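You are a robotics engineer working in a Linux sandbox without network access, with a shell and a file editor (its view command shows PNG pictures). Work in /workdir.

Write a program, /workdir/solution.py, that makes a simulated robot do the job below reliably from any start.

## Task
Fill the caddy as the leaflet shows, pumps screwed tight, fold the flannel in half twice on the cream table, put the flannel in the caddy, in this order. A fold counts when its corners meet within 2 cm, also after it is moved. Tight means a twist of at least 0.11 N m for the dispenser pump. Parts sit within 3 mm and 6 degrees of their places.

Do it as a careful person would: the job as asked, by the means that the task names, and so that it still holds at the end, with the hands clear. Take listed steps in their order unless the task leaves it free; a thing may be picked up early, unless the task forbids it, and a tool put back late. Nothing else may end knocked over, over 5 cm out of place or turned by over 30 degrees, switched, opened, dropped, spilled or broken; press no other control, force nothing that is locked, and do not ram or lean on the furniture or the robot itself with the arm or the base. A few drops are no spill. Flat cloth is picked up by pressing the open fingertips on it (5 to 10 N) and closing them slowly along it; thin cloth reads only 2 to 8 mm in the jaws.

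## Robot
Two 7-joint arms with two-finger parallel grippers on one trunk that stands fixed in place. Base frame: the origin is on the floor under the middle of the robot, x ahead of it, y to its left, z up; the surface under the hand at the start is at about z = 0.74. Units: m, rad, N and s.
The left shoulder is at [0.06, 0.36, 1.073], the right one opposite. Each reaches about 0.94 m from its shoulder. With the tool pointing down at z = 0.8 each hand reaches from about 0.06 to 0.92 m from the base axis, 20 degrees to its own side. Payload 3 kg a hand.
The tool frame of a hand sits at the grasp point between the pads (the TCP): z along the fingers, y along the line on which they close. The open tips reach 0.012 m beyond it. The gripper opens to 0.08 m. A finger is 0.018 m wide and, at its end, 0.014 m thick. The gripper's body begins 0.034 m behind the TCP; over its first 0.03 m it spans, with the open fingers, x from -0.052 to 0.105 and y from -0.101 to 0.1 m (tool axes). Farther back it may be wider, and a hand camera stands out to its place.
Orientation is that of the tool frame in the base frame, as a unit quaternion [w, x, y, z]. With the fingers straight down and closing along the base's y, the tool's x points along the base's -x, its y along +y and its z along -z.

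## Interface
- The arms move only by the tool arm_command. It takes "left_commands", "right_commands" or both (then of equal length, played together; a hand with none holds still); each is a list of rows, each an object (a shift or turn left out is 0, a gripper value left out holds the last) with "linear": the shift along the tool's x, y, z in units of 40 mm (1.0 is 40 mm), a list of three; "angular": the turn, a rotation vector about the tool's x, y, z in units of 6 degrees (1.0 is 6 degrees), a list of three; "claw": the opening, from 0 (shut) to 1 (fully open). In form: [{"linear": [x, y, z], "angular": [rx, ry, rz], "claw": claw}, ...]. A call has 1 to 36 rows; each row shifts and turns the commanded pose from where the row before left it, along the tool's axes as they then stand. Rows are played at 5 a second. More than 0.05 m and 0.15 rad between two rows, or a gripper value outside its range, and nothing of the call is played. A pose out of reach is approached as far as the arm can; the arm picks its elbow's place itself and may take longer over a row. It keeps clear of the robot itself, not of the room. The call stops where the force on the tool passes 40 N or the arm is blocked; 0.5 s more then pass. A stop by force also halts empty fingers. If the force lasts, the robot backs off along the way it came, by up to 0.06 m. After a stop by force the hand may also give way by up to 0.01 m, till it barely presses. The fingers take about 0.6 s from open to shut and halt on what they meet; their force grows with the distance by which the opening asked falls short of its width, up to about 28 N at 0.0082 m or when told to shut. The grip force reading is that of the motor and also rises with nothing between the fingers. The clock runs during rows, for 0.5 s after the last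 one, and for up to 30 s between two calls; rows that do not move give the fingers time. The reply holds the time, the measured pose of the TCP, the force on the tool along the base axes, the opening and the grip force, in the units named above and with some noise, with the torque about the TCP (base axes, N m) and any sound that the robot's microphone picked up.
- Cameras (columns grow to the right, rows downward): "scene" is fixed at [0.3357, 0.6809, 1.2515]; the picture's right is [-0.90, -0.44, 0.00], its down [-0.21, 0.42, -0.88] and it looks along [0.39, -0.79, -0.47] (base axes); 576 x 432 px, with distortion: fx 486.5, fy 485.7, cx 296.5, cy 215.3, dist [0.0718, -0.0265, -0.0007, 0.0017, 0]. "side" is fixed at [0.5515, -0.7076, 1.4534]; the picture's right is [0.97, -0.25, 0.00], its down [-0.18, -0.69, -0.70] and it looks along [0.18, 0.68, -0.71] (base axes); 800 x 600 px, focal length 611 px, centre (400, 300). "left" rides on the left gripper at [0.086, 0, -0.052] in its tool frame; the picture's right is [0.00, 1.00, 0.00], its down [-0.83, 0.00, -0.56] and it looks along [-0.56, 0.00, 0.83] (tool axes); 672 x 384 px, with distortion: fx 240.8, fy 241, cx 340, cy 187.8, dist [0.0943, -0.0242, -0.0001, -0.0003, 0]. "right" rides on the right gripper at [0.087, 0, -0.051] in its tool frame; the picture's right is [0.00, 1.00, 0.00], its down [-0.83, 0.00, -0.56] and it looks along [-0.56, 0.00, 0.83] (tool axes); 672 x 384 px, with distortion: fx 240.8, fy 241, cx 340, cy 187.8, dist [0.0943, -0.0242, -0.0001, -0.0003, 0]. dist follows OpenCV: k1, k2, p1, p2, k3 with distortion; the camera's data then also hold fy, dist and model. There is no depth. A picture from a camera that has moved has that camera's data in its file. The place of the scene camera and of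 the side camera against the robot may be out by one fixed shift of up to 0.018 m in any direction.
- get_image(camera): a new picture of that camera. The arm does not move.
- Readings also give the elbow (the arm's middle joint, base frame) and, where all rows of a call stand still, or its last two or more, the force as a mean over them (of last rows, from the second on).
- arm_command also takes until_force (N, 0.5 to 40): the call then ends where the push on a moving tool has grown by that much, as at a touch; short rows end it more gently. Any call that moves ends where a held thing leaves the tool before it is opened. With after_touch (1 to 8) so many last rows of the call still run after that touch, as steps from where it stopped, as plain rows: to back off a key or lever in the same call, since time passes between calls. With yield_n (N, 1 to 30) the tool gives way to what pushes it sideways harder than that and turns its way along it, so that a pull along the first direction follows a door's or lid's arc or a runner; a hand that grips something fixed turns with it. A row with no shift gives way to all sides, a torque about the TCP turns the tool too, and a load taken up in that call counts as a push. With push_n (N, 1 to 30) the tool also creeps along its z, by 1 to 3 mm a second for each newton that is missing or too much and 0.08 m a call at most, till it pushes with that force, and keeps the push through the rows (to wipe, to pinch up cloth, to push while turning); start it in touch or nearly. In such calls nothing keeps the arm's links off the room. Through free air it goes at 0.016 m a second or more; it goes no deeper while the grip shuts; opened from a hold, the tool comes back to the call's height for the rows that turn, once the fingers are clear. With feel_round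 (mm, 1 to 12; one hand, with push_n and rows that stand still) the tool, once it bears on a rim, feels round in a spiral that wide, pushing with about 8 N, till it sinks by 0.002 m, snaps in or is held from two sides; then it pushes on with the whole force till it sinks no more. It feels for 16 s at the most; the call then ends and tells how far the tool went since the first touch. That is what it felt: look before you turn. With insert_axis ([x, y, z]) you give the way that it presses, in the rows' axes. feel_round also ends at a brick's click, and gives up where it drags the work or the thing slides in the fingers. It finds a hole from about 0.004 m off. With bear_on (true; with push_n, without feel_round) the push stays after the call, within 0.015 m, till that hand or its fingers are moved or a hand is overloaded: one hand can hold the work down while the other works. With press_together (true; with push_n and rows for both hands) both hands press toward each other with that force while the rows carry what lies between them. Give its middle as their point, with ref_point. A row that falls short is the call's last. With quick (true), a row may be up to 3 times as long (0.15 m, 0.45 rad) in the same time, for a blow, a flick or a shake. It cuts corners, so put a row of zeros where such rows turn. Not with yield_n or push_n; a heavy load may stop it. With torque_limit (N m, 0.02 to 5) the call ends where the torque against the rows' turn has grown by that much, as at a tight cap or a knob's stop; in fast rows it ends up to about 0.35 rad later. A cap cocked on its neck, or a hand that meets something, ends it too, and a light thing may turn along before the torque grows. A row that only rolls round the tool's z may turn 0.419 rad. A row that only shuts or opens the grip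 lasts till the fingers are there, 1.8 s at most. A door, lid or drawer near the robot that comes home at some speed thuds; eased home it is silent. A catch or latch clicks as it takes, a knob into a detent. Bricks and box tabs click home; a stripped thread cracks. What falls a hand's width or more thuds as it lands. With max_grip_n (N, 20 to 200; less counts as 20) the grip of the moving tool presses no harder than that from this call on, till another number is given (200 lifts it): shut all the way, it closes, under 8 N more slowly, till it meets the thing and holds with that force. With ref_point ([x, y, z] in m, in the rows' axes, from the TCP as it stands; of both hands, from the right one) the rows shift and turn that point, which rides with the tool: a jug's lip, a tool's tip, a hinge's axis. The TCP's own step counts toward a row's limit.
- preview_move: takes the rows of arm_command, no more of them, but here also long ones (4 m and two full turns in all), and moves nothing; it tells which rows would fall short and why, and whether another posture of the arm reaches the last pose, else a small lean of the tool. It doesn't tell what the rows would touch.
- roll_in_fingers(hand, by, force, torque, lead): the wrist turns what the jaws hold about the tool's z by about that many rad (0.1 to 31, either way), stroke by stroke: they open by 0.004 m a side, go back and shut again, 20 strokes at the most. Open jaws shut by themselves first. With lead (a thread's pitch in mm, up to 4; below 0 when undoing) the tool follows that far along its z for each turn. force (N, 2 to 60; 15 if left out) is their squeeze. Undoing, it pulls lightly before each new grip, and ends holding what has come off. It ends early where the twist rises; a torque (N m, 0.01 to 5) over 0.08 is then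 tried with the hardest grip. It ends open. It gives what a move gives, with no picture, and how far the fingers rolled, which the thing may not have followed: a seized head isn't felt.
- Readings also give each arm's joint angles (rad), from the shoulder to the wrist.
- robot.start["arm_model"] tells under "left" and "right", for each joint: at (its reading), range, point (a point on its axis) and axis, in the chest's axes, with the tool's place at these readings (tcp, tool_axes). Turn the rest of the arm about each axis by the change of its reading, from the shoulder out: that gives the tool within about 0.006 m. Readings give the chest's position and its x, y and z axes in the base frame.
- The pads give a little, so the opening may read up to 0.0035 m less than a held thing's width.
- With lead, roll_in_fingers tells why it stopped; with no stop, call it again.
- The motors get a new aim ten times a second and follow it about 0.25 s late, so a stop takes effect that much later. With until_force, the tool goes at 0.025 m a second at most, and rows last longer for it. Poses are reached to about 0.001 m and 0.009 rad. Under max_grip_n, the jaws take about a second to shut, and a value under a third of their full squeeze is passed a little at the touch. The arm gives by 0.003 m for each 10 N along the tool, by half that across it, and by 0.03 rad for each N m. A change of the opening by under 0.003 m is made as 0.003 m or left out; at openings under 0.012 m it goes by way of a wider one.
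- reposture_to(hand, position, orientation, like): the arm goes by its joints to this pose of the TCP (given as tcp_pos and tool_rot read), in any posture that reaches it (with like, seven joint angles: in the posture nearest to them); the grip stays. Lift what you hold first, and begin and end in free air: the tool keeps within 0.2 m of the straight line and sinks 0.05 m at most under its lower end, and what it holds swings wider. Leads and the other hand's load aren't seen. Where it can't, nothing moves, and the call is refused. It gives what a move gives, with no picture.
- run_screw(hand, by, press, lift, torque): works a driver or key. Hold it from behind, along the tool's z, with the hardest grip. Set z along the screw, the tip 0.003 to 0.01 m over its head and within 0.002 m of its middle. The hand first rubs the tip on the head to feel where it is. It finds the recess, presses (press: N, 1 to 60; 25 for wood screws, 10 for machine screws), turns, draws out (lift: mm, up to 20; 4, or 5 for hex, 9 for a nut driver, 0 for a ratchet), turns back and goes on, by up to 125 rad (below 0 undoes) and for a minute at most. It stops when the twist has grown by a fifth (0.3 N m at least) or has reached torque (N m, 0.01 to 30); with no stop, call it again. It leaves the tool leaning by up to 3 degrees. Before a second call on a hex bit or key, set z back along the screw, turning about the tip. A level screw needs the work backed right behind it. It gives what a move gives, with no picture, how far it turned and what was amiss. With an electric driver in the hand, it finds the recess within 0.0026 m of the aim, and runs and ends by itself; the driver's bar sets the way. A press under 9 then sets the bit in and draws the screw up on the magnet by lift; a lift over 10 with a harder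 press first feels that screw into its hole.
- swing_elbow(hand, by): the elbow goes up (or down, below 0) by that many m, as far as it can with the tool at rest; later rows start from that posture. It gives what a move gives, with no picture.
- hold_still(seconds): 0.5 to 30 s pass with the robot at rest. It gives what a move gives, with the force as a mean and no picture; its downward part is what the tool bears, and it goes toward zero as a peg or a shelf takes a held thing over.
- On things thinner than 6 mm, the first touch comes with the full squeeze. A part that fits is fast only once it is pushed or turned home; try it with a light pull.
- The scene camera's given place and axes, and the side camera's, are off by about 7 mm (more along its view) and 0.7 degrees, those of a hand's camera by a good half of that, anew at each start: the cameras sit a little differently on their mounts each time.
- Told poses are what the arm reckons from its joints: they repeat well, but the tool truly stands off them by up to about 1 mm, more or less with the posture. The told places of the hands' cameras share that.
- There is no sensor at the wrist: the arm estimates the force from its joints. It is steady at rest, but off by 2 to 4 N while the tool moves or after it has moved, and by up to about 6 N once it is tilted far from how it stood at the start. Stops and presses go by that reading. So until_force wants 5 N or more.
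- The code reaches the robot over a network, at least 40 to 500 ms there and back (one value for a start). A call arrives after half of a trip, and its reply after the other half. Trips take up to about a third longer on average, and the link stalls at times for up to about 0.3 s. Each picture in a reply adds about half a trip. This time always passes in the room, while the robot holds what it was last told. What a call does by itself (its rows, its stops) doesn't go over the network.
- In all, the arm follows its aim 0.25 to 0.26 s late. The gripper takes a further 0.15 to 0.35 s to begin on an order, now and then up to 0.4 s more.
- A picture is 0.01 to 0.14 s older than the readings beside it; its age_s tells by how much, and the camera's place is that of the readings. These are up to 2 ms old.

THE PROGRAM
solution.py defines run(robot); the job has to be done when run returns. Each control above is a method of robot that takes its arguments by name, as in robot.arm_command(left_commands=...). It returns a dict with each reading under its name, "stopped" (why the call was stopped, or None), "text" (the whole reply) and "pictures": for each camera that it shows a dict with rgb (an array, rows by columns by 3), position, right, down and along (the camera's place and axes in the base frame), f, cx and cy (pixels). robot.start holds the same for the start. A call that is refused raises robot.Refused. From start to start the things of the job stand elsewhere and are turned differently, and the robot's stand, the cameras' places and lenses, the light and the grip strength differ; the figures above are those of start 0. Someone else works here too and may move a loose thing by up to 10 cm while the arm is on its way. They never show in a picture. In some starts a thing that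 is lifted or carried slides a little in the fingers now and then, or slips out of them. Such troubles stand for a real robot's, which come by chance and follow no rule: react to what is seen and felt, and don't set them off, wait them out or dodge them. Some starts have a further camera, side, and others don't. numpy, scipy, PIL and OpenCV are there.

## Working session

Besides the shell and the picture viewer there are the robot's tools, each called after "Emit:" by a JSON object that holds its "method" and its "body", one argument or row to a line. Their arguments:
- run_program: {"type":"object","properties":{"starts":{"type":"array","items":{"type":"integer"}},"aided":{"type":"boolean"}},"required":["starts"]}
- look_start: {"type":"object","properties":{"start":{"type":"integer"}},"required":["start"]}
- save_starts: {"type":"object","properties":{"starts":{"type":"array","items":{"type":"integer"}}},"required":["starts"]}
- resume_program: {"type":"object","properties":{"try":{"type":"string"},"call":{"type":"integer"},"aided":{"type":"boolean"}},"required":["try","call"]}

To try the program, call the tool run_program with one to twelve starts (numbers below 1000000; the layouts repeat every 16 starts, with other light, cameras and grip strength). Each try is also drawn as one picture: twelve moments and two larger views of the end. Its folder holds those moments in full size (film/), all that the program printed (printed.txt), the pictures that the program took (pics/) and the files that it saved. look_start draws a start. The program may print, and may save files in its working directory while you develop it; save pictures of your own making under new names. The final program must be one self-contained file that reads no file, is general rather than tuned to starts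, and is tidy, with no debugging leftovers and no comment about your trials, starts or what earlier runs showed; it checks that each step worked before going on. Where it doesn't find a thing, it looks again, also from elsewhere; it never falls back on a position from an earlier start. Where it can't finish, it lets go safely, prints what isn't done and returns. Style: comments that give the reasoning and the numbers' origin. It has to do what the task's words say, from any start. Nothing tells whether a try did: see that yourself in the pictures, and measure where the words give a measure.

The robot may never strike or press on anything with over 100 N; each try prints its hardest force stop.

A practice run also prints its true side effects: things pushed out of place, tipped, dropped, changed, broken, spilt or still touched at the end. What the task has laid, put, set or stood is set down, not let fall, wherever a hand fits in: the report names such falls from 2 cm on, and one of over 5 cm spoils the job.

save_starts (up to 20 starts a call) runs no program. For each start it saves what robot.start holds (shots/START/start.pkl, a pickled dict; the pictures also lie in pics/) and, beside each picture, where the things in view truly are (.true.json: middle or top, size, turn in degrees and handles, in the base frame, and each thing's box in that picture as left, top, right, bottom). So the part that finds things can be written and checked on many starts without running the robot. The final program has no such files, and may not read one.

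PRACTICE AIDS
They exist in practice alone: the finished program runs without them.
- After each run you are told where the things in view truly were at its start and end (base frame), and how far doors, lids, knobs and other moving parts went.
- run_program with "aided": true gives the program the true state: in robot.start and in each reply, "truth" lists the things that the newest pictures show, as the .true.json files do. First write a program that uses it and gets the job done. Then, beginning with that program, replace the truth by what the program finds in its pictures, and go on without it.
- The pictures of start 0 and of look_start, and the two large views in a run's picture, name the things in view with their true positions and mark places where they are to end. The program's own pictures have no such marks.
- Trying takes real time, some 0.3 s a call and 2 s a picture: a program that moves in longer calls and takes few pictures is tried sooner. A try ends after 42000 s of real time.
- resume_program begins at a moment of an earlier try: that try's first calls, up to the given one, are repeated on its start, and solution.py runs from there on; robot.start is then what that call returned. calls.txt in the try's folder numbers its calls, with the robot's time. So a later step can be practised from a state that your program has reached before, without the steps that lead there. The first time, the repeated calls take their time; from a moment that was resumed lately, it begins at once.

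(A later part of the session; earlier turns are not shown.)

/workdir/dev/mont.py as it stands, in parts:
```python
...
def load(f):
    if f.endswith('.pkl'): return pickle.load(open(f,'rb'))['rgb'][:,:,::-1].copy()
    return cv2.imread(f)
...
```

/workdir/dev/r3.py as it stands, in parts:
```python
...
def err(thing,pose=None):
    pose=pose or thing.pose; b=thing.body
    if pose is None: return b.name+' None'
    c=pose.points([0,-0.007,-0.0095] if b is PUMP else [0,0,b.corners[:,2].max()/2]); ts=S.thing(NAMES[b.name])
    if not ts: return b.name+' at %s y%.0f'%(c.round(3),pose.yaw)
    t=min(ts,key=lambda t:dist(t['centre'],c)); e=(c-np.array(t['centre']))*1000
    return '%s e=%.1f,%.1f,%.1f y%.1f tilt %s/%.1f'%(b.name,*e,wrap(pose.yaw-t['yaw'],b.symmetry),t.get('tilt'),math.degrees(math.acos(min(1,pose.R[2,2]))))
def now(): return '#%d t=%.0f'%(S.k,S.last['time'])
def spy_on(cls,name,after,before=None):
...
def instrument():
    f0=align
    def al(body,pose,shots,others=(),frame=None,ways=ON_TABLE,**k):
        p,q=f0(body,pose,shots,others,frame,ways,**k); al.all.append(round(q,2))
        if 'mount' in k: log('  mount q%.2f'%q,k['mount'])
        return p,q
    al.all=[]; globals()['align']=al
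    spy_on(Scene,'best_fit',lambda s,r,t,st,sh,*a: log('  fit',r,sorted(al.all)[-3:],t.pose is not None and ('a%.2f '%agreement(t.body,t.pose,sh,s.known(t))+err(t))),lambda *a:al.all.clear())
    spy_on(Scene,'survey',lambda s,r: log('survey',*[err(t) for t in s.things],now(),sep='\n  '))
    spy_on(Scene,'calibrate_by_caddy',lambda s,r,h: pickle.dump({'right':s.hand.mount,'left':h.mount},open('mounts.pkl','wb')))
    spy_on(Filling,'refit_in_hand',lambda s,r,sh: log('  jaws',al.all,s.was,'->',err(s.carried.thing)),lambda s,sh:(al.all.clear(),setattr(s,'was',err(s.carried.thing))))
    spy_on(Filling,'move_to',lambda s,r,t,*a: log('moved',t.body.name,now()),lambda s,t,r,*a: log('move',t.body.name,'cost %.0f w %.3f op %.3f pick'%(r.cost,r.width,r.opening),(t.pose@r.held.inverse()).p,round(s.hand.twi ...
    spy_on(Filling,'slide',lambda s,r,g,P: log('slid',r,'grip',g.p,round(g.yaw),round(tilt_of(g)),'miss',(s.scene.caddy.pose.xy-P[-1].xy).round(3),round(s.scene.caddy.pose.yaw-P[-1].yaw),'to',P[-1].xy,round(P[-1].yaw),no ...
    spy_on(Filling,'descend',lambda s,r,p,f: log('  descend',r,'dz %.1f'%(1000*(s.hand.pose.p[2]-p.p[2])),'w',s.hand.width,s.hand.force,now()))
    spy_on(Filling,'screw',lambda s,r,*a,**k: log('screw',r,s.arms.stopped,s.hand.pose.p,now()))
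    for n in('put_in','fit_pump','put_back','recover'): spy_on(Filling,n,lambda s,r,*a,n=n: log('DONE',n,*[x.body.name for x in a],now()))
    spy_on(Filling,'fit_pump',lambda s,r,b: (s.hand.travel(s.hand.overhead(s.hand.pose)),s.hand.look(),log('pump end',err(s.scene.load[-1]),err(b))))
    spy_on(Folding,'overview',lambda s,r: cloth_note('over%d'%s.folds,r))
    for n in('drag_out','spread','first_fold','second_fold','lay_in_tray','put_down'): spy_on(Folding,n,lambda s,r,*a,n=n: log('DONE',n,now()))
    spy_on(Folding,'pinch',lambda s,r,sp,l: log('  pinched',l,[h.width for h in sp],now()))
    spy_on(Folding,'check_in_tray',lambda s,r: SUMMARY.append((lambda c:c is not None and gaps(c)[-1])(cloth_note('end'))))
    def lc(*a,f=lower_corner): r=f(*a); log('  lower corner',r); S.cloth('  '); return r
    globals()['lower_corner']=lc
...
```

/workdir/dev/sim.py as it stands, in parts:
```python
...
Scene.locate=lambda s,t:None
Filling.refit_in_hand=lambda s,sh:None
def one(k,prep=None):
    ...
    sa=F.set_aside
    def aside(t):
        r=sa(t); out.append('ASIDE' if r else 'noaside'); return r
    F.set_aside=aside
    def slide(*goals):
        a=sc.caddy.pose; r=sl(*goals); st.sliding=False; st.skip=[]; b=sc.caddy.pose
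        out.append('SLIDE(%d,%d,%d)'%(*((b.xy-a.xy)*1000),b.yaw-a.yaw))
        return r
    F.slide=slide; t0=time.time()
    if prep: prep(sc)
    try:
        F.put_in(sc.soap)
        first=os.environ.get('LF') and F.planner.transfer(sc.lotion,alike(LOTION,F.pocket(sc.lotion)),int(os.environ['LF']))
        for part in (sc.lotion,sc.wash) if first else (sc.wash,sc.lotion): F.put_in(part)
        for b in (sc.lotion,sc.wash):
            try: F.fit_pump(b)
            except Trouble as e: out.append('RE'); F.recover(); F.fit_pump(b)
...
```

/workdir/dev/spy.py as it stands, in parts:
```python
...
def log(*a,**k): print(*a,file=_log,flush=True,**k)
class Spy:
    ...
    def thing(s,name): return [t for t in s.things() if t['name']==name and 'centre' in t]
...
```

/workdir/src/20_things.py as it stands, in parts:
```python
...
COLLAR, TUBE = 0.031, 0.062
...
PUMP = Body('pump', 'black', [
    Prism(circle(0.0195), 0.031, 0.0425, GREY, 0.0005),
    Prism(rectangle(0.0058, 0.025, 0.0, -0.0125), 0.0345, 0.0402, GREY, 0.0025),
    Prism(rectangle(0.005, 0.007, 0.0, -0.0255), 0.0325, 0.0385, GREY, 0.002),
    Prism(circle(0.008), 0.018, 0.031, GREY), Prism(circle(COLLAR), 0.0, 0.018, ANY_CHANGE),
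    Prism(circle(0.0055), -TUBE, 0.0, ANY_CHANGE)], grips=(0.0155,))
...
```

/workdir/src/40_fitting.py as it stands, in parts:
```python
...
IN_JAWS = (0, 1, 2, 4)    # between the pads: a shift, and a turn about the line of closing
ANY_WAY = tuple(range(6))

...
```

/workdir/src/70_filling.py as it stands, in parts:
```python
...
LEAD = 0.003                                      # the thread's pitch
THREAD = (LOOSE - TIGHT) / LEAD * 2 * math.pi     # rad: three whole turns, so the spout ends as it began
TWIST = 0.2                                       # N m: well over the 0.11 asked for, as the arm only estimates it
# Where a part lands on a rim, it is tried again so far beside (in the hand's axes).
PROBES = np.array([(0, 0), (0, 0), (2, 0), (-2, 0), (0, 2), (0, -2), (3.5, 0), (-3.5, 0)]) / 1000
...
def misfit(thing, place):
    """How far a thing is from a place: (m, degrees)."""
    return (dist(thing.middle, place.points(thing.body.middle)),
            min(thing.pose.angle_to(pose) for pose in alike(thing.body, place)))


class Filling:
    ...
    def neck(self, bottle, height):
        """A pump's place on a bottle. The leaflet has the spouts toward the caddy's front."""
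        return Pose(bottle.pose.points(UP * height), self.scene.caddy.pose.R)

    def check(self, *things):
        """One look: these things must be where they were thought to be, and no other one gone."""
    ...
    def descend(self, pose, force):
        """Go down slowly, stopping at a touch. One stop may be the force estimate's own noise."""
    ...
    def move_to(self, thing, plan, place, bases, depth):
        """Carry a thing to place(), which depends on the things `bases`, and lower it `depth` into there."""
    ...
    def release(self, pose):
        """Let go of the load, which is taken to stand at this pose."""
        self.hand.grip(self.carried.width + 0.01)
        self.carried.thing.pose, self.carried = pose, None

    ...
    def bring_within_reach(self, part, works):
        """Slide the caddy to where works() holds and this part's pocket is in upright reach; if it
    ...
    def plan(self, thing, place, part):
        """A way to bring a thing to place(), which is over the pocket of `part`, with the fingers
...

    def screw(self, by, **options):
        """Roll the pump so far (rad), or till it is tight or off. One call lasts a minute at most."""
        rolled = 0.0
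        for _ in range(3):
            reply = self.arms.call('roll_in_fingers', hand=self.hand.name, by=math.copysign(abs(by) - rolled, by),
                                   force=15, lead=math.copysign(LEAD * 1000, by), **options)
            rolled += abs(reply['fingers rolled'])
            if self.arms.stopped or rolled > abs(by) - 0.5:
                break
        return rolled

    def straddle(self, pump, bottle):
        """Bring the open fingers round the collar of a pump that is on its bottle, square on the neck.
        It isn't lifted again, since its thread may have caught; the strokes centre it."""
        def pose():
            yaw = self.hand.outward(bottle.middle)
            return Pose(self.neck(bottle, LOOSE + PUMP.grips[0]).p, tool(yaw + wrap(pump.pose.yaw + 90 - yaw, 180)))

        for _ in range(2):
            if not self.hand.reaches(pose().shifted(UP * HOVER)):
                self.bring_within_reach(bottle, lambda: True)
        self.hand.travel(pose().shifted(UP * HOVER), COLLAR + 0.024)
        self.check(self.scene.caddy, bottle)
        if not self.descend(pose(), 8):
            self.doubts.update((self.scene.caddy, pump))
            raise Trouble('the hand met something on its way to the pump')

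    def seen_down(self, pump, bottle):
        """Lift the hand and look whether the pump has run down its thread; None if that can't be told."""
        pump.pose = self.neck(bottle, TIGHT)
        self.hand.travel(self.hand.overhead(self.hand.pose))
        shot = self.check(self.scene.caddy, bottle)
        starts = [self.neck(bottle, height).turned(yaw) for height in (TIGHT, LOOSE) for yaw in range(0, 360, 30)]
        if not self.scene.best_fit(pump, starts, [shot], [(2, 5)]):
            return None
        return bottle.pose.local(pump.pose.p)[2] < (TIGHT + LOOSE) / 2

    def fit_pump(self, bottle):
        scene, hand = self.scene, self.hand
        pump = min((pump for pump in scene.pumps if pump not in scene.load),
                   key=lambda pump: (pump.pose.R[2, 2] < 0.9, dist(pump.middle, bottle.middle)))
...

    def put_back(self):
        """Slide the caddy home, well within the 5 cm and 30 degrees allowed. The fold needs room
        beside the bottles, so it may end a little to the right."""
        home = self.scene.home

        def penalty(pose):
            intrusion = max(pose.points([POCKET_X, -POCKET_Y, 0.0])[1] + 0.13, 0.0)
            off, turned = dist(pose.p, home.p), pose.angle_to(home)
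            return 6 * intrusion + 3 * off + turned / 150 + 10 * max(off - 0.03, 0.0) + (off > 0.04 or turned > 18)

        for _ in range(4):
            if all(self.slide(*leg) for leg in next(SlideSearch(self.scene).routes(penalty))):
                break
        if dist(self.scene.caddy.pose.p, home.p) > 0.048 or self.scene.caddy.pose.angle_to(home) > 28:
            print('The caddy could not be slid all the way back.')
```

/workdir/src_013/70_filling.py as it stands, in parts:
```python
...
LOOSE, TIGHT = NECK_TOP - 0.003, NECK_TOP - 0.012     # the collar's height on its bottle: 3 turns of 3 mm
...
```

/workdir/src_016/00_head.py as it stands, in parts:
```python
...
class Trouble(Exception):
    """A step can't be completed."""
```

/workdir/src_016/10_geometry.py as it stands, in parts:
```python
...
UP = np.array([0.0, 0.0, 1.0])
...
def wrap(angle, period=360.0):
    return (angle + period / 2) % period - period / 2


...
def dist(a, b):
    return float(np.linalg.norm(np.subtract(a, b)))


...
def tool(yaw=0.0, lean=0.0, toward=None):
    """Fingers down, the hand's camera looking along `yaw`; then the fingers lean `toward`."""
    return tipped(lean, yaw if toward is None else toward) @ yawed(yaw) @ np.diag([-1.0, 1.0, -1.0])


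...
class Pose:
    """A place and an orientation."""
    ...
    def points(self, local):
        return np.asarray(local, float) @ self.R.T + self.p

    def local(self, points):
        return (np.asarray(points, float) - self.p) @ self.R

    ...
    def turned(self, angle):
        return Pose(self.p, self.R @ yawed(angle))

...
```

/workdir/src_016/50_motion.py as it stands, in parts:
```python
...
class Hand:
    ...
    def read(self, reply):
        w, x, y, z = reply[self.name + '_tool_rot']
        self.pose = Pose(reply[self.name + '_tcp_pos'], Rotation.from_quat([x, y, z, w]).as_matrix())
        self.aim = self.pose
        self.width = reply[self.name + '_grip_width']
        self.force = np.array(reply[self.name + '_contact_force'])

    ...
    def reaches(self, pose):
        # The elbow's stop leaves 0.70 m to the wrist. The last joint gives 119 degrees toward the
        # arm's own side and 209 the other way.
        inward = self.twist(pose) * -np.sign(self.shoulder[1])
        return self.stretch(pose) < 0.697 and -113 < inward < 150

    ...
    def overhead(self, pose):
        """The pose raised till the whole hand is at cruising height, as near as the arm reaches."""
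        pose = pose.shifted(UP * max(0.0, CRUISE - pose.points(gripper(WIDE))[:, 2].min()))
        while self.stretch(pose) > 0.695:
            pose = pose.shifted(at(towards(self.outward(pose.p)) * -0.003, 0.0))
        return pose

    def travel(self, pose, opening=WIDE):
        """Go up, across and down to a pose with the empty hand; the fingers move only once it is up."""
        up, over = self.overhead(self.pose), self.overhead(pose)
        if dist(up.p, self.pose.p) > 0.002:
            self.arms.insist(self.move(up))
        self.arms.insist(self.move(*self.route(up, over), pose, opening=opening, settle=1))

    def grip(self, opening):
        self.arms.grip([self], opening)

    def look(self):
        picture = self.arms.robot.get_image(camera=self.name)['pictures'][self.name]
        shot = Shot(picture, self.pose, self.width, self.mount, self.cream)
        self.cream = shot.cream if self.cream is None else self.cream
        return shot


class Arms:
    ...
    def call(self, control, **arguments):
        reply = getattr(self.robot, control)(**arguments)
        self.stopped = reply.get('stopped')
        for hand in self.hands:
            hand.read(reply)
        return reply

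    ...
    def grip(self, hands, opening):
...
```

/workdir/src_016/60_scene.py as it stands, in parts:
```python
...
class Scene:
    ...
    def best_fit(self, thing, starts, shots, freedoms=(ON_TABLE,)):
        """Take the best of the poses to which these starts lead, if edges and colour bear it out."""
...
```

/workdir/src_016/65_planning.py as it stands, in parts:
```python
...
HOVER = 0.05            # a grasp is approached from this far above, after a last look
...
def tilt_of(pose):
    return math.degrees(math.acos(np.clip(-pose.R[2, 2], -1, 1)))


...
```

```bash
cd /workdir && python3 - <<'E'
s=open('src/70_filling.py').read()
a=s.index('    def screw(self, by'); b=s.index('    def put_back(self):')
s=s[:a]+'''    def screw(self, by, **options):
        """Roll the pump so far (rad), or till it is tight or off; one call lasts a minute at most.
        Returns how far that was, and whether the twist ended it."""
        rolled = 0.0
        for _ in range(3):
            reply = self.arms.call('roll_in_fingers', hand=self.hand.name, by=math.copysign(abs(by) - rolled, by),
                                   force=15, lead=math.copysign(LEAD * 1000, by), **options)
            rolled += abs(reply['fingers rolled'])
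            if self.arms.stopped or rolled > abs(by) - 0.5:
                break
        self.hand.grip(PAST_SPOUT)
        return rolled, 'twist' in (reply.get('stopped') or '')

    def straddle(self, pump, bottle):
        """Bring the open fingers round the collar of a pump that is on its bottle, square on the neck.
        It isn't lifted again, since its thread may have caught; the first strokes centre it."""
        def pose(above):
            height = np.clip(bottle.pose.local(pump.pose.p)[2], TIGHT, LOOSE) + PUMP.grips[0] + above
            outward = self.hand.outward(bottle.middle)
            return Pose(bottle.pose.points(UP * height), tool(outward + wrap(pump.pose.yaw + 90 - outward, 180)))

        for _ in range(3):
            if not self.hand.reaches(pose(HOVER)):
                self.bring_within_reach(bottle, lambda: True)
        self.hand.travel(pose(HOVER), PAST_SPOUT)
        self.check(self.scene.caddy, bottle)
        if not self.descend(pose(0.0), 8):
            self.doubts.update((self.scene.caddy, pump))
            raise Trouble('the hand met something on its way to the pump')

    def seen_down(self, pump, bottle):
        """Lift the hand and look whether the pump has run down its thread; None if that can't be told."""
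        self.hand.travel(self.hand.overhead(self.hand.pose))
        shot = self.check(self.scene.caddy, bottle)
        starts = [self.neck(bottle, height).turned(yaw) for height in (TIGHT, LOOSE) for yaw in range(0, 360, 30)]
        if not self.scene.best_fit(pump, starts, [shot], [ON_THREAD]):
            return None
        return bottle.pose.local(pump.pose.p)[2] < (TIGHT + LOOSE) / 2

    def fit_pump(self, bottle):
        scene, hand = self.scene, self.hand
        pump = min((pump for pump in scene.pumps if pump not in scene.load),
                   key=lambda pump: (pump.pose.R[2, 2] < 0.9, dist(pump.middle, bottle.middle)))

        def place():
            return self.neck(bottle, LOOSE)

        if misfit(pump, place())[0] > 0.02:
            self.move_to(pump, self.plan(pump, place, bottle), place, [scene.caddy, bottle], TUBE)
            # The wrist rolls about its own axis, so it must stand square on the neck.
            if dist(hand.pose.p, place().points(UP * PUMP.grips[0])) > 0.0025 or tilt_of(hand.pose) > 2:
                self.release(Pose(place().p, pump.pose.R))
        if not self.carried:
            self.straddle(pump, bottle)
        self.carried = None
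        rolled, tight = self.screw(THREAD + 9, torque=TWIST)
        pump.pose = self.neck(bottle, TIGHT if tight else LOOSE)
        down = self.seen_down(pump, bottle)
        if not tight:
            raise Trouble('the pump did not come tight')
        if not (down or rolled > THREAD - 3):
            self.straddle(pump, bottle)
            self.screw(-THREAD)
            pump.pose = place()
            raise Trouble('the pump stuck on its thread')
        scene.load.append(pump)
        self.doubts.clear()

'''+s[b:]
s=s.replace('''# Where a part lands on a rim''','''PAST_SPOUT = 0.07                                 # an opening that clears the spout, whichever way it points
# Where a part lands on a rim''')
s=s.replace('''three whole turns, so the spout ends as it began''','''three whole turns, so the spout ends as it began''')
open('src/70_filling.py','w').write(s)
s=open('src/40_fitting.py').read()
s=s.replace('ANY_WAY = tuple','ON_THREAD = (2, 5)        # along z and about it\nANY_WAY = tuple'); open('src/40_fitting.py','w').write(s)
s=open('dev/sim.py').read()
s=s.replace("Filling.refit_in_hand=lambda s,sh:None","Filling.refit_in_hand=lambda s,sh,any_way:None\nFilling.seen_down=lambda s,p,b:(s.hand.travel(s.hand.overhead(s.hand.pose)),True)[1]")
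s=s.replace("    F.slide=slide;","    sd=F.straddle\n    def straddle(p,b): out.append('STRADDLE'); st.skip=[p]; return sd(p,b)\n    F.straddle=straddle\n    F.slide=slide;")
open('dev/sim.py','w').write(s)
s=open('dev/r3.py').read()
s=s.replace("lambda s,r,sh: log('  jaws'","lambda s,r,sh,any_way: log('  jaws'").replace("lambda s,sh:(al.all","lambda s,sh,any_way:(al.all")
s=s.replace("""    spy_on(Filling,'fit_pump',lambda s,r,b: (s.hand.travel(s.hand.overhead(s.hand.pose)),s.hand.look(),log('pump end',err(s.scene.load[-1]),err(b))))""",
"""    spy_on(Filling,'seen_down',lambda s,r,p,b: log('pump end',r,err(p),err(b),'spout %.0f'%wrap(p.pose.yaw-s.scene.caddy.pose.yaw),[t for t in S.thing('dispenser pump') if dist(t['centre'],p.middle)<0.04]))
    spy_on(Filling,'straddle',lambda s,r,p,b: log('straddled',now()))""")
s=s.replace("log('screw',r,s.arms.stopped,s.hand.pose.p,now())","log('screw',r,s.hand.pose.p,now())")
open('dev/r3.py','w').write(s)
E
/tmp/both.sh 0 16 | cut -c1-220
```

```text
0 SLIDE(-36,17,40) soap 9/64 wash 0/-14 tion 0/-90 pump 0/2 STRADDLE pump 0/8 STRADDLE SLIDE(13,-17,-29) off -23,0,10 low 3.4 [] t146 cpu8
1 soap 0/-101 wash 0/-5 tion 10/-73 SLIDE(-15,53,-10) SLIDE(-109,-2,-29) pump 0/23 STRADDLE pump 0/29 STRADDLE SLIDE(125,-30,40) off 0,20,0 low 3.5 [] t159 cpu7
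2 SLIDE(-30,-45,30) soap 0/-8 wash 0/-106 tion 10/2 SLIDE(-73,0,-19) pump 0/16 STRADDLE pump 0/22 STRADDLE SLIDE(83,24,-9) off -19,-19,0 low 3.5 [] t162 cpu14
3 soap 19/74 wash 0/48 SLIDE(0,80,0) SLIDE(-159,0,0) tion 0/-19 pump 0/6 STRADDLE pump 0/11 STRADDLE SLIDE(156,-79,9) off -3,0,10 low 3.5 [] t169 cpu13
4 SLIDE(-46,-75,20) soap 19/-9 wash 0/-6 tion 0/-18 SLIDE(-20,39,0) pump 0/-11 STRADDLE pump 0/-5 STRADDLE SLIDE(0,59,0) SLIDE(46,-4,-19) off -20,19,0 low 3.4 [] t169 cpu14
5 soap 9/-110 wash 0/-18 SLIDE(-136,80,-9) tion 0/-80 pump 0/2 STRADDLE pump 0/7 STRADDLE SLIDE(113,-78,19) off -23,2,10 low 3.5 [] t155 cpu11
6 soap 19/-87 wash 0/6 SLIDE(-143,96,10) tion 0/0 pump 0/2 STRADDLE pump 0/7 STRADDLE SLIDE(76,-140,10) SLIDE(66,44,-20) off 0,0,0 low 3.4 [] t164 cpu14
7 soap 19/-88 wash 0/-13 SLIDE(-140,80,0) tion 0/-96 pump 0/26 STRADDLE pump 0/2 STRADDLE SLIDE(136,-80,9) off -3,0,10 low 3.4 [] t158 cpu13
8 soap 19/-111 wash 0/57 SLIDE(-23,236,9) SLIDE(-163,-20,10) tion 0/-21 pump 0/8 STRADDLE pump 0/13 STRADDLE SLIDE(63,-159,-10) SLIDE(123,-56,-9) off 0,0,0 low 3.4 [] t191 cpu17
9 soap 0/52 wash 0/-94 SLIDE(-69,134,20) tion 0/-71 pump 0/0 STRADDLE pump 0/6 STRADDLE SLIDE(49,-134,-19) off -20,0,0 low 3.4 [] t150 cpu8
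10 soap 9/-53 wash 0/-8 SLIDE(-99,20,0) tion 0/-74 pump 0/21 STRADDLE pump 0/27 STRADDLE SLIDE(96,-40,9) off -3,-20,10 low 3.5 [] t150 cpu12
11 SLIDE(-50,-86,30) soap 0/37 wash 0/6 tion 9/31 SLIDE(-28,130,19) pump 0/6 STRADDLE pump 0/12 STRADDLE SLIDE(78,-44,-49) off 0,0,0 low 3.4 [] t163 cpu22
12 SLIDE(-34,-89,40) soap 0/61 wash 0/-89 tion 9/11 SLIDE(-109,62,-29) pump 0/25 STRADDLE pump 0/1 STRADDLE SLIDE(140,0,0) off -4,-26,10 low 3.4 [] t162 cpu19
13 soap 0/77 wash 0/-15 SLIDE(-16,179,-10) SLIDE(-71,-48,30) tion 0/-72 pump 0/21 STRADDLE pump 0/-3 STRADDLE SLIDE(64,-126,-10) off -23,3,10 low 3.4 [] t163 cpu14
14 SLIDE(-53,-1,40) soap 0/-74 wash 0/-3 tion 9/53 pump 0/0 STRADDLE pump 0/5 STRADDLE SLIDE(50,-3,-30) off -3,-4,10 low 3.0 [] t153 cpu13
15 SLIDE(-23,-99,10) soap 29/-43 wash 0/-4 SLIDE(-16,259,-10) SLIDE(-139,0,0) tion 0/-103 pump 0/18 STRADDLE pump 0/23 STRADDLE SLIDE(160,40,0) SLIDE(0,-200,0) off -20,0,0 low 3.4 [] t195 cpu23
```

```bash
cd /workdir && cat src/[0-9]*.py dev/spy.py dev/r3.py > solution.py && python3 -c "import ast;ast.parse(open('solution.py').read())"
```

```text
(no output)
```

Emit:
{"method": "run_program", "body": {
  "starts": [100,101,102,103,104,105,106,107,108,109,110,111],
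  "aided": true
}}

```text
start 100: the program ran to its end; ended at 670 s after 241 calls; force stops 0; side effects: none; picture: runs/017_start100/film.png
truly, at the start (base frame, m): caddy middle [0.851, -0.329, 0.755], turned -92.0 degrees; hand wash bottle middle [0.633, -0.181, 0.789], turned -79.0 degrees; hand lotion bottle middle [0.636, -0.295, 0.789], turned -102.0 degrees; soap bar middle [0.705, -0.157, 0.771], turned 8.0 degrees; dispenser pump middle [0.639, -0.427, 0.805], turned -108.0 degrees; dispenser pump middle [0.62, -0.484, 0.805], turned -108.0 degrees; flannel middle [0.765, 0.273, 0.761], its own corners [[0.864, 0.296, 0.744], [0.808, 0.173, 0.743], [0.818, 0.22, 0.769], [0.692, 0.39, 0.743]], 31% lying open; cream table top [0.915, -0.02, 0.74], turned -90.0 degrees; caddy top [0.85, -0.36, 0.746], turned -92.0 degrees; pump holder middle [0.636, -0.457, 0.777], turned -108.0 degrees
truly, at the end (base frame, m): caddy middle [0.834, -0.302, 0.755], turned -91.0 degrees; hand wash bottle middle [0.766, -0.205, 0.795], turned -91.0 degrees; hand lotion bottle middle [0.902, -0.206, 0.795], turned -91.0 degrees; soap bar middle [0.834, -0.207, 0.777], turned -91.0 degrees; dispenser pump middle [0.895, -0.206, 0.822], turned -88.0 degrees; dispenser pump middle [0.759, -0.205, 0.822], turned -90.0 degrees; flannel middle [0.841, -0.343, 0.761], its own corners [[0.764, -0.375, 0.766], [0.761, -0.389, 0.758], [0.759, -0.382, 0.752], [0.759, -0.373, 0.749]], 26% lying open; cream table top [0.915, -0.02, 0.74], turned -90.0 degrees; caddy top [0.833, -0.333, 0.746], turned -91.0 degrees; pump holder middle [0.635, -0.457, 0.777], turned -108.0 degrees
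Trying again: the caddy is not where it was
[16] 3510 670.0

start 101: the program ran to its end; ended at 553 s after 185 calls; force stops 0; side effects: none; picture: runs/017_start101/film.png
truly, at the start (base frame, m): caddy middle [0.816, -0.211, 0.755], turned -87.0 degrees; hand wash bottle middle [0.613, -0.192, 0.789], turned -92.0 degrees; hand lotion bottle middle [0.647, -0.305, 0.789], turned -75.0 degrees; soap bar middle [0.597, -0.13, 0.771], turned 3.0 degrees; dispenser pump middle [0.677, -0.401, 0.805], turned -122.0 degrees; dispenser pump middle [0.645, -0.451, 0.805], turned -122.0 degrees; flannel middle [0.765, 0.273, 0.761], its own corners [[0.864, 0.296, 0.744], [0.808, 0.173, 0.743], [0.818, 0.22, 0.769], [0.692, 0.39, 0.743]], 31% lying open; cream table top [0.915, -0.02, 0.74], turned -90.0 degrees; caddy top [0.818, -0.242, 0.746], turned -87.0 degrees; pump holder middle [0.667, -0.43, 0.777], turned -122.0 degrees
truly, at the end (base frame, m): caddy middle [0.638, -0.126, 0.755], turned -111.0 degrees; hand wash bottle middle [0.609, -0.012, 0.795], turned -113.0 degrees; hand lotion bottle middle [0.737, -0.061, 0.795], turned -21.0 degrees; soap bar middle [0.673, -0.037, 0.777], turned 69.0 degrees; dispenser pump middle [0.73, -0.059, 0.822], turned -106.0 degrees; dispenser pump middle [0.602, -0.01, 0.822], turned -107.0 degrees; flannel middle [0.734, 0.236, 0.755], its own corners [[0.734, 0.373, 0.743], [0.866, 0.27, 0.743], [0.796, 0.218, 0.757], [0.665, 0.137, 0.743]], 40% lying open; cream table top [0.915, -0.02, 0.74], turned -90.0 degrees; caddy top [0.627, -0.155, 0.746], turned -111.0 degrees; pump holder middle [0.667, -0.43, 0.777], turned -122.0 degrees
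Trying again: the caddy is not where it was
The caddy could not be slid all the way back.
Trying again: the flannel is not where it was
Trying again: the flannel is not where it was
Trying again: the flannel is not where it was
Trying again: the flannel is not where it was
Trying again: the flannel is not where it was
Trying again: the flannel is not where it was
Stopped: the flannel is not where it was. Not done: fold the flannel twice; lay the flannel in the caddy; see it lie neatly there
[] 2217 553.0

start 102: the program ran to its end; ended at 358 s after 129 calls; force stops 0; side effects: none; picture: runs/017_start102/film.png
truly, at the start (base frame, m): caddy middle [0.826, -0.237, 0.755], turned -108.0 degrees; hand wash bottle middle [0.612, -0.203, 0.789], turned -68.0 degrees; hand lotion bottle middle [0.608, -0.318, 0.789], turned -85.0 degrees; soap bar middle [0.604, -0.095, 0.771], turned 28.0 degrees; dispenser pump middle [0.72, -0.471, 0.805], turned -97.0 degrees; dispenser pump middle [0.713, -0.531, 0.805], turned -97.0 degrees; flannel middle [0.765, 0.273, 0.761], its own corners [[0.864, 0.297, 0.744], [0.808, 0.173, 0.743], [0.818, 0.22, 0.769], [0.692, 0.39, 0.743]], 31% lying open; cream table top [0.915, -0.02, 0.74], turned -90.0 degrees; caddy top [0.817, -0.267, 0.746], turned -108.0 degrees
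truly, at the end (base frame, m): caddy middle [0.684, -0.145, 0.755], turned -97.0 degrees; hand wash bottle middle [0.627, -0.043, 0.795], turned -97.0 degrees; hand lotion bottle middle [0.763, -0.058, 0.795], turned -97.0 degrees; soap bar middle [0.695, -0.051, 0.777], turned 83.0 degrees; dispenser pump middle [0.756, -0.058, 0.822], turned -95.0 degrees; dispenser pump middle [0.619, -0.136, 0.762], turned -107.0 degrees; flannel middle [0.765, 0.273, 0.761], its own corners [[0.864, 0.297, 0.744], [0.808, 0.173, 0.743], [0.818, 0.22, 0.769], [0.692, 0.39, 0.743]], 31% lying open; cream table top [0.915, -0.02, 0.74], turned -90.0 degrees; caddy top [0.68, -0.176, 0.746], turned -97.0 degrees; pump holder middle [0.724, -0.502, 0.777], turned -97.0 degrees
Trying again: the pump slipped out of the fingers
Trying again: the pump cannot be taken where it is
Trying again: the pump cannot be taken where it is
Trying again: the pump cannot be taken where it is
Trying again: the pump cannot be taken where it is
Trying again: the pump cannot be taken where it is
Stopped: the pump cannot be taken where it is. Not done: screw a pump onto the hand wash; slide the caddy back; fold the flannel twice; lay the flannel in the caddy; see it lie neatly there
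[] 1177 357.9

start 103: the program ran to its end; ended at 503 s after 180 calls; force stops 0; side effects: none; picture: runs/017_start103/film.png
truly, at the start (base frame, m): caddy middle [0.822, -0.213, 0.755], turned -98.0 degrees; hand wash bottle middle [0.655, -0.182, 0.789], turned -87.0 degrees; hand lotion bottle middle [0.608, -0.307, 0.789], turned -91.0 degrees; soap bar middle [0.636, -0.024, 0.771], turned 32.0 degrees; dispenser pump middle [0.629, -0.403, 0.805], turned -98.0 degrees; dispenser pump middle [0.621, -0.462, 0.805], turned -98.0 degrees; flannel middle [0.765, 0.273, 0.761], its own corners [[0.864, 0.296, 0.744], [0.808, 0.173, 0.743], [0.818, 0.22, 0.769], [0.692, 0.39, 0.743]], 31% lying open; cream table top [0.915, -0.02, 0.74], turned -90.0 degrees; caddy top [0.817, -0.244, 0.746], turned -98.0 degrees; pump holder middle [0.632, -0.433, 0.777], turned -98.0 degrees
truly, at the end (base frame, m): caddy middle [0.818, -0.215, 0.755], turned -88.0 degrees; hand wash bottle middle [0.746, -0.122, 0.795], turned -88.0 degrees; hand lotion bottle middle [0.881, -0.115, 0.795], turned 2.0 degrees; soap bar middle [0.814, -0.118, 0.777], turned 93.0 degrees; dispenser pump middle [0.874, -0.116, 0.822], turned -86.0 degrees; dispenser pump middle [0.738, -0.123, 0.822], turned -86.0 degrees; flannel middle [0.781, 0.133, 0.747], its own corners [[0.825, 0.276, 0.766], [0.631, 0.244, 0.743], [0.701, -0.026, 0.743], [0.857, 0.015, 0.743]], 76% lying open; cream table top [0.915, -0.02, 0.74], turned -90.0 degrees; caddy top [0.819, -0.246, 0.746], turned -88.0 degrees; pump holder middle [0.632, -0.433, 0.777], turned -98.0 degrees
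Trying again: an arm fell short of its aim
Trying again: the flannel lies where the hand cannot take it
Trying again: the flannel lies where the hand cannot take it
Trying again: the flannel lies where the hand cannot take it
Trying again: the flannel lies where the hand cannot take it
Trying again: the flannel lies where the hand cannot take it
Stopped: the flannel lies where the hand cannot take it. Not done: fold the flannel twice; lay the flannel in the caddy; see it lie neatly there
[] 2117 502.8

start 104: the program ran to its end; ended at 869 s after 308 calls; force stops 0; side effects: none; picture: runs/017_start104/film.png
truly, at the start (base frame, m): caddy middle [0.852, -0.306, 0.755], turned -106.0 degrees; hand wash bottle middle [0.65, -0.189, 0.789], turned -106.0 degrees; hand lotion bottle middle [0.673, -0.277, 0.789], turned -104.0 degrees; soap bar middle [0.721, -0.101, 0.771], turned 0.0 degrees; dispenser pump middle [0.655, -0.45, 0.805], turned -90.0 degrees; dispenser pump middle [0.655, -0.51, 0.805], turned -90.0 degrees; flannel middle [0.765, 0.273, 0.761], its own corners [[0.864, 0.297, 0.744], [0.808, 0.173, 0.743], [0.818, 0.22, 0.769], [0.692, 0.39, 0.743]], 31% lying open; cream table top [0.915, -0.02, 0.74], turned -90.0 degrees; caddy top [0.843, -0.336, 0.746], turned -106.0 degrees; pump holder middle [0.662, -0.48, 0.777], turned -90.0 degrees
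truly, at the end (base frame, m): caddy middle [0.85, -0.285, 0.755], turned -106.0 degrees; hand wash bottle middle [0.81, -0.173, 0.795], turned 164.0 degrees; hand lotion bottle middle [0.941, -0.21, 0.795], turned -106.0 degrees; soap bar middle [0.875, -0.192, 0.777], turned 74.0 degrees; dispenser pump middle [0.934, -0.208, 0.822], turned -107.0 degrees; dispenser pump middle [0.803, -0.171, 0.822], turned -111.0 degrees; flannel middle [0.849, -0.333, 0.758], its own corners [[0.768, -0.361, 0.772], [0.765, -0.376, 0.763], [0.767, -0.374, 0.754], [0.765, -0.366, 0.749]], 27% lying open; cream table top [0.915, -0.02, 0.74], turned -90.0 degrees; caddy top [0.841, -0.315, 0.746], turned -106.0 degrees; pump holder middle [0.662, -0.48, 0.777], turned -90.0 degrees
Trying again: the hand wash slipped out of the fingers
Trying again: stopped in row 1 (right hand): the held thing left the tool; the commanded pose is now the measured one
[15] 4394 868.6

start 105: the program ran to its end; ended at 581 s after 219 calls; force stops 0; side effects: none; picture: runs/017_start105/film.png
truly, at the start (base frame, m): caddy middle [0.839, -0.325, 0.755], turned -75.0 degrees; hand wash bottle middle [0.636, -0.204, 0.789], turned -79.0 degrees; hand lotion bottle middle [0.614, -0.285, 0.789], turned -64.0 degrees; soap bar middle [0.719, -0.009, 0.771], turned -9.0 degrees; dispenser pump middle [0.627, -0.363, 0.805], turned -90.0 degrees; dispenser pump middle [0.627, -0.423, 0.805], turned -90.0 degrees; flannel middle [0.765, 0.273, 0.761], its own corners [[0.864, 0.296, 0.744], [0.808, 0.173, 0.743], [0.818, 0.22, 0.769], [0.692, 0.39, 0.743]], 31% lying open; cream table top [0.915, -0.02, 0.74], turned -90.0 degrees; caddy top [0.847, -0.355, 0.746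], turned -75.0 degrees; pump holder middle [0.634, -0.393, 0.777], turned -90.0 degrees
truly, at the end (base frame, m): caddy middle [0.812, -0.336, 0.755], turned -66.0 degrees; hand wash bottle middle [0.71, -0.277, 0.795], turned 24.0 degrees; hand lotion bottle middle [0.833, -0.221, 0.795], turned 25.0 degrees; soap bar middle [0.772, -0.249, 0.777], turned -65.0 degrees; dispenser pump middle [0.827, -0.224, 0.822], turned -64.0 degrees; dispenser pump middle [0.704, -0.28, 0.822], turned -61.0 degrees; flannel middle [0.827, -0.37, 0.758], its own corners [[0.784, -0.44, 0.771], [0.788, -0.456, 0.757], [0.791, -0.455, 0.752], [0.784, -0.449, 0.749]], 27% lying open; cream table top [0.915, -0.02, 0.74], turned -90.0 degrees; caddy top [0.824, -0.364, 0.746], turned -66.0 degrees; pump holder middle [0.634, -0.393, 0.777], turned -90.0 degrees
Trying again: the hand wash is not where it was
[17] 3187 580.8

start 106: the program ran to its end; ended at 527 s after 181 calls; force stops 0; side effects: none; picture: runs/017_start106/film.png
truly, at the start (base frame, m): caddy middle [0.791, -0.174, 0.755], turned -97.0 degrees; hand wash bottle middle [0.631, -0.203, 0.789], turned -83.0 degrees; hand lotion bottle middle [0.622, -0.326, 0.789], turned -71.0 degrees; soap bar middle [0.634, -0.068, 0.771], turned -27.0 degrees; dispenser pump middle [0.625, -0.404, 0.805], turned -103.0 degrees; dispenser pump middle [0.611, -0.463, 0.805], turned -103.0 degrees; flannel middle [0.765, 0.273, 0.761], its own corners [[0.864, 0.297, 0.744], [0.808, 0.173, 0.743], [0.818, 0.22, 0.769], [0.692, 0.39, 0.743]], 31% lying open; cream table top [0.915, -0.02, 0.74], turned -90.0 degrees; caddy top [0.788, -0.205, 0.746], turned -97.0 degrees; pump holder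 middle [0.625, -0.435, 0.777], turned -103.0 degrees
truly, at the end (base frame, m): caddy middle [0.798, -0.197, 0.755], turned -89.0 degrees; hand wash bottle middle [0.729, -0.103, 0.795], turned -88.0 degrees; hand lotion bottle middle [0.863, -0.099, 0.795], turned 1.0 degrees; soap bar middle [0.796, -0.102, 0.777], turned 92.0 degrees; dispenser pump middle [0.856, -0.099, 0.822], turned -87.0 degrees; dispenser pump middle [0.722, -0.106, 0.822], turned -69.0 degrees; flannel middle [0.778, 0.152, 0.743], its own corners [[0.879, 0.309, 0.747], [0.614, 0.26, 0.743], [0.679, -0.009, 0.743], [0.943, 0.046, 0.75]], 99% lying open; cream table top [0.915, -0.02, 0.74], turned -90.0 degrees; caddy top [0.799, -0.228, 0.746], turned -89.0 degrees; pump holder middle [0.625, -0.435, 0.777], turned -103.0 degrees
Trying again: stopped in row 19 (right hand): the arm was blocked (hand on something outside); the commanded pose is now the measured one
Trying again: the flannel lies where the hand cannot take it
Trying again: the flannel lies where the hand cannot take it
Trying again: the flannel lies where the hand cannot take it
Trying again: the flannel lies where the hand cannot take it
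Trying again: the flannel lies where the hand cannot take it
Stopped: the flannel lies where the hand cannot take it. Not done: fold the flannel twice; lay the flannel in the caddy; see it lie neatly there
[] 2349 526.7

start 107: the program ran to its end; ended at 618 s after 217 calls; force stops 0; side effects: none; picture: runs/017_start107/film.png
truly, at the start (base frame, m): caddy middle [0.851, -0.273, 0.755], turned -112.0 degrees; hand wash bottle middle [0.655, -0.184, 0.789], turned -67.0 degrees; hand lotion bottle middle [0.64, -0.303, 0.789], turned -53.0 degrees; soap bar middle [0.637, -0.066, 0.771], turned -25.0 degrees; dispenser pump middle [0.647, -0.439, 0.805], turned -91.0 degrees; dispenser pump middle [0.646, -0.499, 0.805], turned -91.0 degrees; flannel middle [0.765, 0.273, 0.761], its own corners [[0.864, 0.297, 0.744], [0.808, 0.173, 0.743], [0.818, 0.22, 0.769], [0.692, 0.39, 0.743]], 31% lying open; cream table top [0.915, -0.02, 0.74], turned -90.0 degrees; caddy top [0.84, -0.302, 0.746], turned -112.0 degrees; pump holder middle [0.654, -0.469, 0.777], turned -91.0 degrees
truly, at the end (base frame, m): caddy middle [0.846, -0.261, 0.755], turned -103.0 degrees; hand wash bottle middle [0.8, -0.151, 0.795], turned -103.0 degrees; hand lotion bottle middle [0.933, -0.181, 0.795], turned -103.0 degrees; soap bar middle [0.867, -0.167, 0.777], turned -103.0 degrees; dispenser pump middle [0.926, -0.18, 0.822], turned -105.0 degrees; dispenser pump middle [0.793, -0.149, 0.822], turned -104.0 degrees; flannel middle [0.837, -0.294, 0.758], its own corners [[0.758, -0.326, 0.769], [0.752, -0.338, 0.758], [0.762, -0.347, 0.752], [0.758, -0.333, 0.749]], 27% lying open; cream table top [0.915, -0.02, 0.74], turned -90.0 degrees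; caddy top [0.839, -0.291, 0.746], turned -103.0 degrees; pump holder middle [0.654, -0.469, 0.777], turned -91.0 degrees
[21] 3459 618.3

start 108: the program ran to its end; ended at 622 s after 231 calls; force stops 0; side effects: none; picture: runs/017_start108/film.png
truly, at the start (base frame, m): caddy middle [0.841, -0.214, 0.755], turned -118.0 degrees; hand wash bottle middle [0.636, -0.197, 0.789], turned -74.0 degrees; hand lotion bottle middle [0.634, -0.278, 0.789], turned -70.0 degrees; soap bar middle [0.641, -0.035, 0.771], turned 1.0 degrees; dispenser pump middle [0.688, -0.47, 0.805], turned -65.0 degrees; dispenser pump middle [0.714, -0.524, 0.805], turned -65.0 degrees; flannel middle [0.765, 0.273, 0.761], its own corners [[0.864, 0.296, 0.744], [0.808, 0.173, 0.743], [0.818, 0.22, 0.769], [0.692, 0.39, 0.743]], 31% lying open; cream table top [0.915, -0.02, 0.74], turned -90.0 degrees; caddy top [0.827, -0.242, 0.746], turned -118.0 degrees; pump holder middle [0.707, -0.494, 0.777], turned -65.0 degrees
truly, at the end (base frame, m): caddy middle [0.832, -0.24, 0.755], turned -110.0 degrees; hand wash bottle middle [0.8, -0.126, 0.795], turned -20.0 degrees; hand lotion bottle middle [0.928, -0.172, 0.795], turned -110.0 degrees; soap bar middle [0.865, -0.149, 0.777], turned -110.0 degrees; dispenser pump middle [0.922, -0.17, 0.822], turned -109.0 degrees; dispenser pump middle [0.794, -0.124, 0.822], turned -111.0 degrees; flannel middle [0.823, -0.272, 0.758], its own corners [[0.739, -0.294, 0.772], [0.741, -0.32, 0.766], [0.742, -0.312, 0.752], [0.739, -0.305, 0.749]], 28% lying open; cream table top [0.915, -0.02, 0.74], turned -90.0 degrees; caddy top [0.821, -0.269, 0.746], turned -110.0 degrees; pump holder middle [0.707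, -0.494, 0.777], turned -65.0 degrees
Trying again: the hand wash is not where it was
[26] 3271 622.3

start 109: the program ran to its end; ended at 807 s after 309 calls; force stops 0; side effects: none; picture: runs/017_start109/film.png
truly, at the start (base frame, m): caddy middle [0.829, -0.294, 0.755], turned -82.0 degrees; hand wash bottle middle [0.643, -0.195, 0.789], turned -90.0 degrees; hand lotion bottle middle [0.628, -0.305, 0.789], turned -67.0 degrees; soap bar middle [0.726, -0.001, 0.771], turned 16.0 degrees; dispenser pump middle [0.636, -0.395, 0.805], turned -72.0 degrees; dispenser pump middle [0.655, -0.452, 0.805], turned -72.0 degrees; flannel middle [0.765, 0.273, 0.761], its own corners [[0.864, 0.297, 0.744], [0.808, 0.173, 0.743], [0.818, 0.22, 0.769], [0.692, 0.39, 0.743]], 31% lying open; cream table top [0.915, -0.02, 0.74], turned -90.0 degrees; caddy top [0.834, -0.325, 0.746], turned -82.0 degrees; pump holder middle [0.652, -0.421, 0.777], turned -72.0 degrees
truly, at the end (base frame, m): caddy middle [0.802, -0.289, 0.755], turned -72.0 degrees; hand wash bottle middle [0.708, -0.219, 0.795], turned -72.0 degrees; hand lotion bottle middle [0.837, -0.177, 0.795], turned 18.0 degrees; soap bar middle [0.772, -0.197, 0.777], turned -72.0 degrees; dispenser pump middle [0.831, -0.181, 0.822], turned -58.0 degrees; dispenser pump middle [0.702, -0.221, 0.822], turned -73.0 degrees; flannel middle [0.818, -0.322, 0.758], its own corners [[0.775, -0.403, 0.762], [0.753, -0.385, 0.763], [0.765, -0.396, 0.749], [0.77, -0.4, 0.753]], 28% lying open; cream table top [0.915, -0.02, 0.74], turned -90.0 degrees; caddy top [0.812, -0.319, 0.746], turned -72.0 degrees; pump holder middle [0.652, -0.421, 0.777], turned -72.0 degrees
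Trying again: the soap slipped out of the fingers
Trying again: the hand lotion slipped out of the fingers
[28] 4408 806.8

start 110: the program ran to its end; ended at 612 s after 204 calls; force stops 0; side effects: none; picture: runs/017_start110/film.png
truly, at the start (base frame, m): caddy middle [0.838, -0.345, 0.755], turned -111.0 degrees; hand wash bottle middle [0.703, -0.111, 0.789], turned -72.0 degrees; hand lotion bottle middle [0.608, -0.301, 0.789], turned -120.0 degrees; soap bar middle [0.622, -0.224, 0.771], turned 29.0 degrees; dispenser pump middle [0.603, -0.381, 0.805], turned -93.0 degrees; dispenser pump middle [0.599, -0.441, 0.805], turned -93.0 degrees; flannel middle [0.765, 0.273, 0.761], its own corners [[0.864, 0.296, 0.744], [0.808, 0.173, 0.743], [0.818, 0.22, 0.769], [0.692, 0.39, 0.743]], 31% lying open; cream table top [0.915, -0.02, 0.74], turned -90.0 degrees; caddy top [0.828, -0.374, 0.746], turned -111.0 degrees; pump holder middle [0.608, -0.411, 0.777], turned -93.0 degrees
truly, at the end (base frame, m): caddy middle [0.837, -0.348, 0.755], turned -101.0 degrees; hand wash bottle middle [0.788, -0.24, 0.795], turned -101.0 degrees; hand lotion bottle middle [0.921, -0.266, 0.795], turned 79.0 degrees; soap bar middle [0.855, -0.253, 0.777], turned 79.0 degrees; dispenser pump middle [0.914, -0.266, 0.822], turned -90.0 degrees; dispenser pump middle [0.781, -0.239, 0.822], turned -102.0 degrees; flannel middle [0.838, -0.387, 0.758], its own corners [[0.753, -0.416, 0.767], [0.76, -0.441, 0.763], [0.758, -0.435, 0.753], [0.755, -0.428, 0.749]], 28% lying open; cream table top [0.915, -0.02, 0.74], turned -90.0 degrees; caddy top [0.83, -0.378, 0.746], turned -101.0 degrees; pump holder middle [0.608, -0.411, 0.777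], turned -93.0 degrees
[26] 3350 612.1

start 111: the program ran to its end; ended at 640 s after 235 calls; force stops 0; side effects: none; picture: runs/017_start111/film.png
truly, at the start (base frame, m): caddy middle [0.847, -0.291, 0.755], turned -93.0 degrees; hand wash bottle middle [0.724, -0.109, 0.789], turned -74.0 degrees; hand lotion bottle middle [0.659, -0.299, 0.789], turned -98.0 degrees; soap bar middle [0.721, -0.028, 0.771], turned -17.0 degrees; dispenser pump middle [0.646, -0.384, 0.805], turned -74.0 degrees; dispenser pump middle [0.663, -0.442, 0.805], turned -74.0 degrees; flannel middle [0.765, 0.273, 0.761], its own corners [[0.864, 0.296, 0.744], [0.808, 0.173, 0.743], [0.818, 0.22, 0.769], [0.692, 0.39, 0.743]], 31% lying open; cream table top [0.915, -0.02, 0.74], turned -90.0 degrees; caddy top [0.845, -0.322, 0.746], turned -93.0 degrees; pump holder middle [0.661, -0.411, 0.777], turned -74.0 degrees
truly, at the end (base frame, m): caddy middle [0.822, -0.275, 0.755], turned -94.0 degrees; hand wash bottle middle [0.761, -0.173, 0.795], turned -94.0 degrees; hand lotion bottle middle [0.896, -0.183, 0.795], turned -4.0 degrees; soap bar middle [0.828, -0.179, 0.777], turned 86.0 degrees; dispenser pump middle [0.888, -0.183, 0.822], turned -93.0 degrees; dispenser pump middle [0.754, -0.173, 0.822], turned -96.0 degrees; flannel middle [0.82, -0.311, 0.758], its own corners [[0.753, -0.357, 0.775], [0.742, -0.365, 0.758], [0.745, -0.367, 0.753], [0.742, -0.359, 0.749]], 27% lying open; cream table top [0.915, -0.02, 0.74], turned -90.0 degrees; caddy top [0.82, -0.306, 0.746], turned -94.0 degrees; pump holder middle [0.661, -0.411, 0.777], turned -74.0 degrees
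Trying again: the caddy is not where it was
[14] 3563 640.1
```

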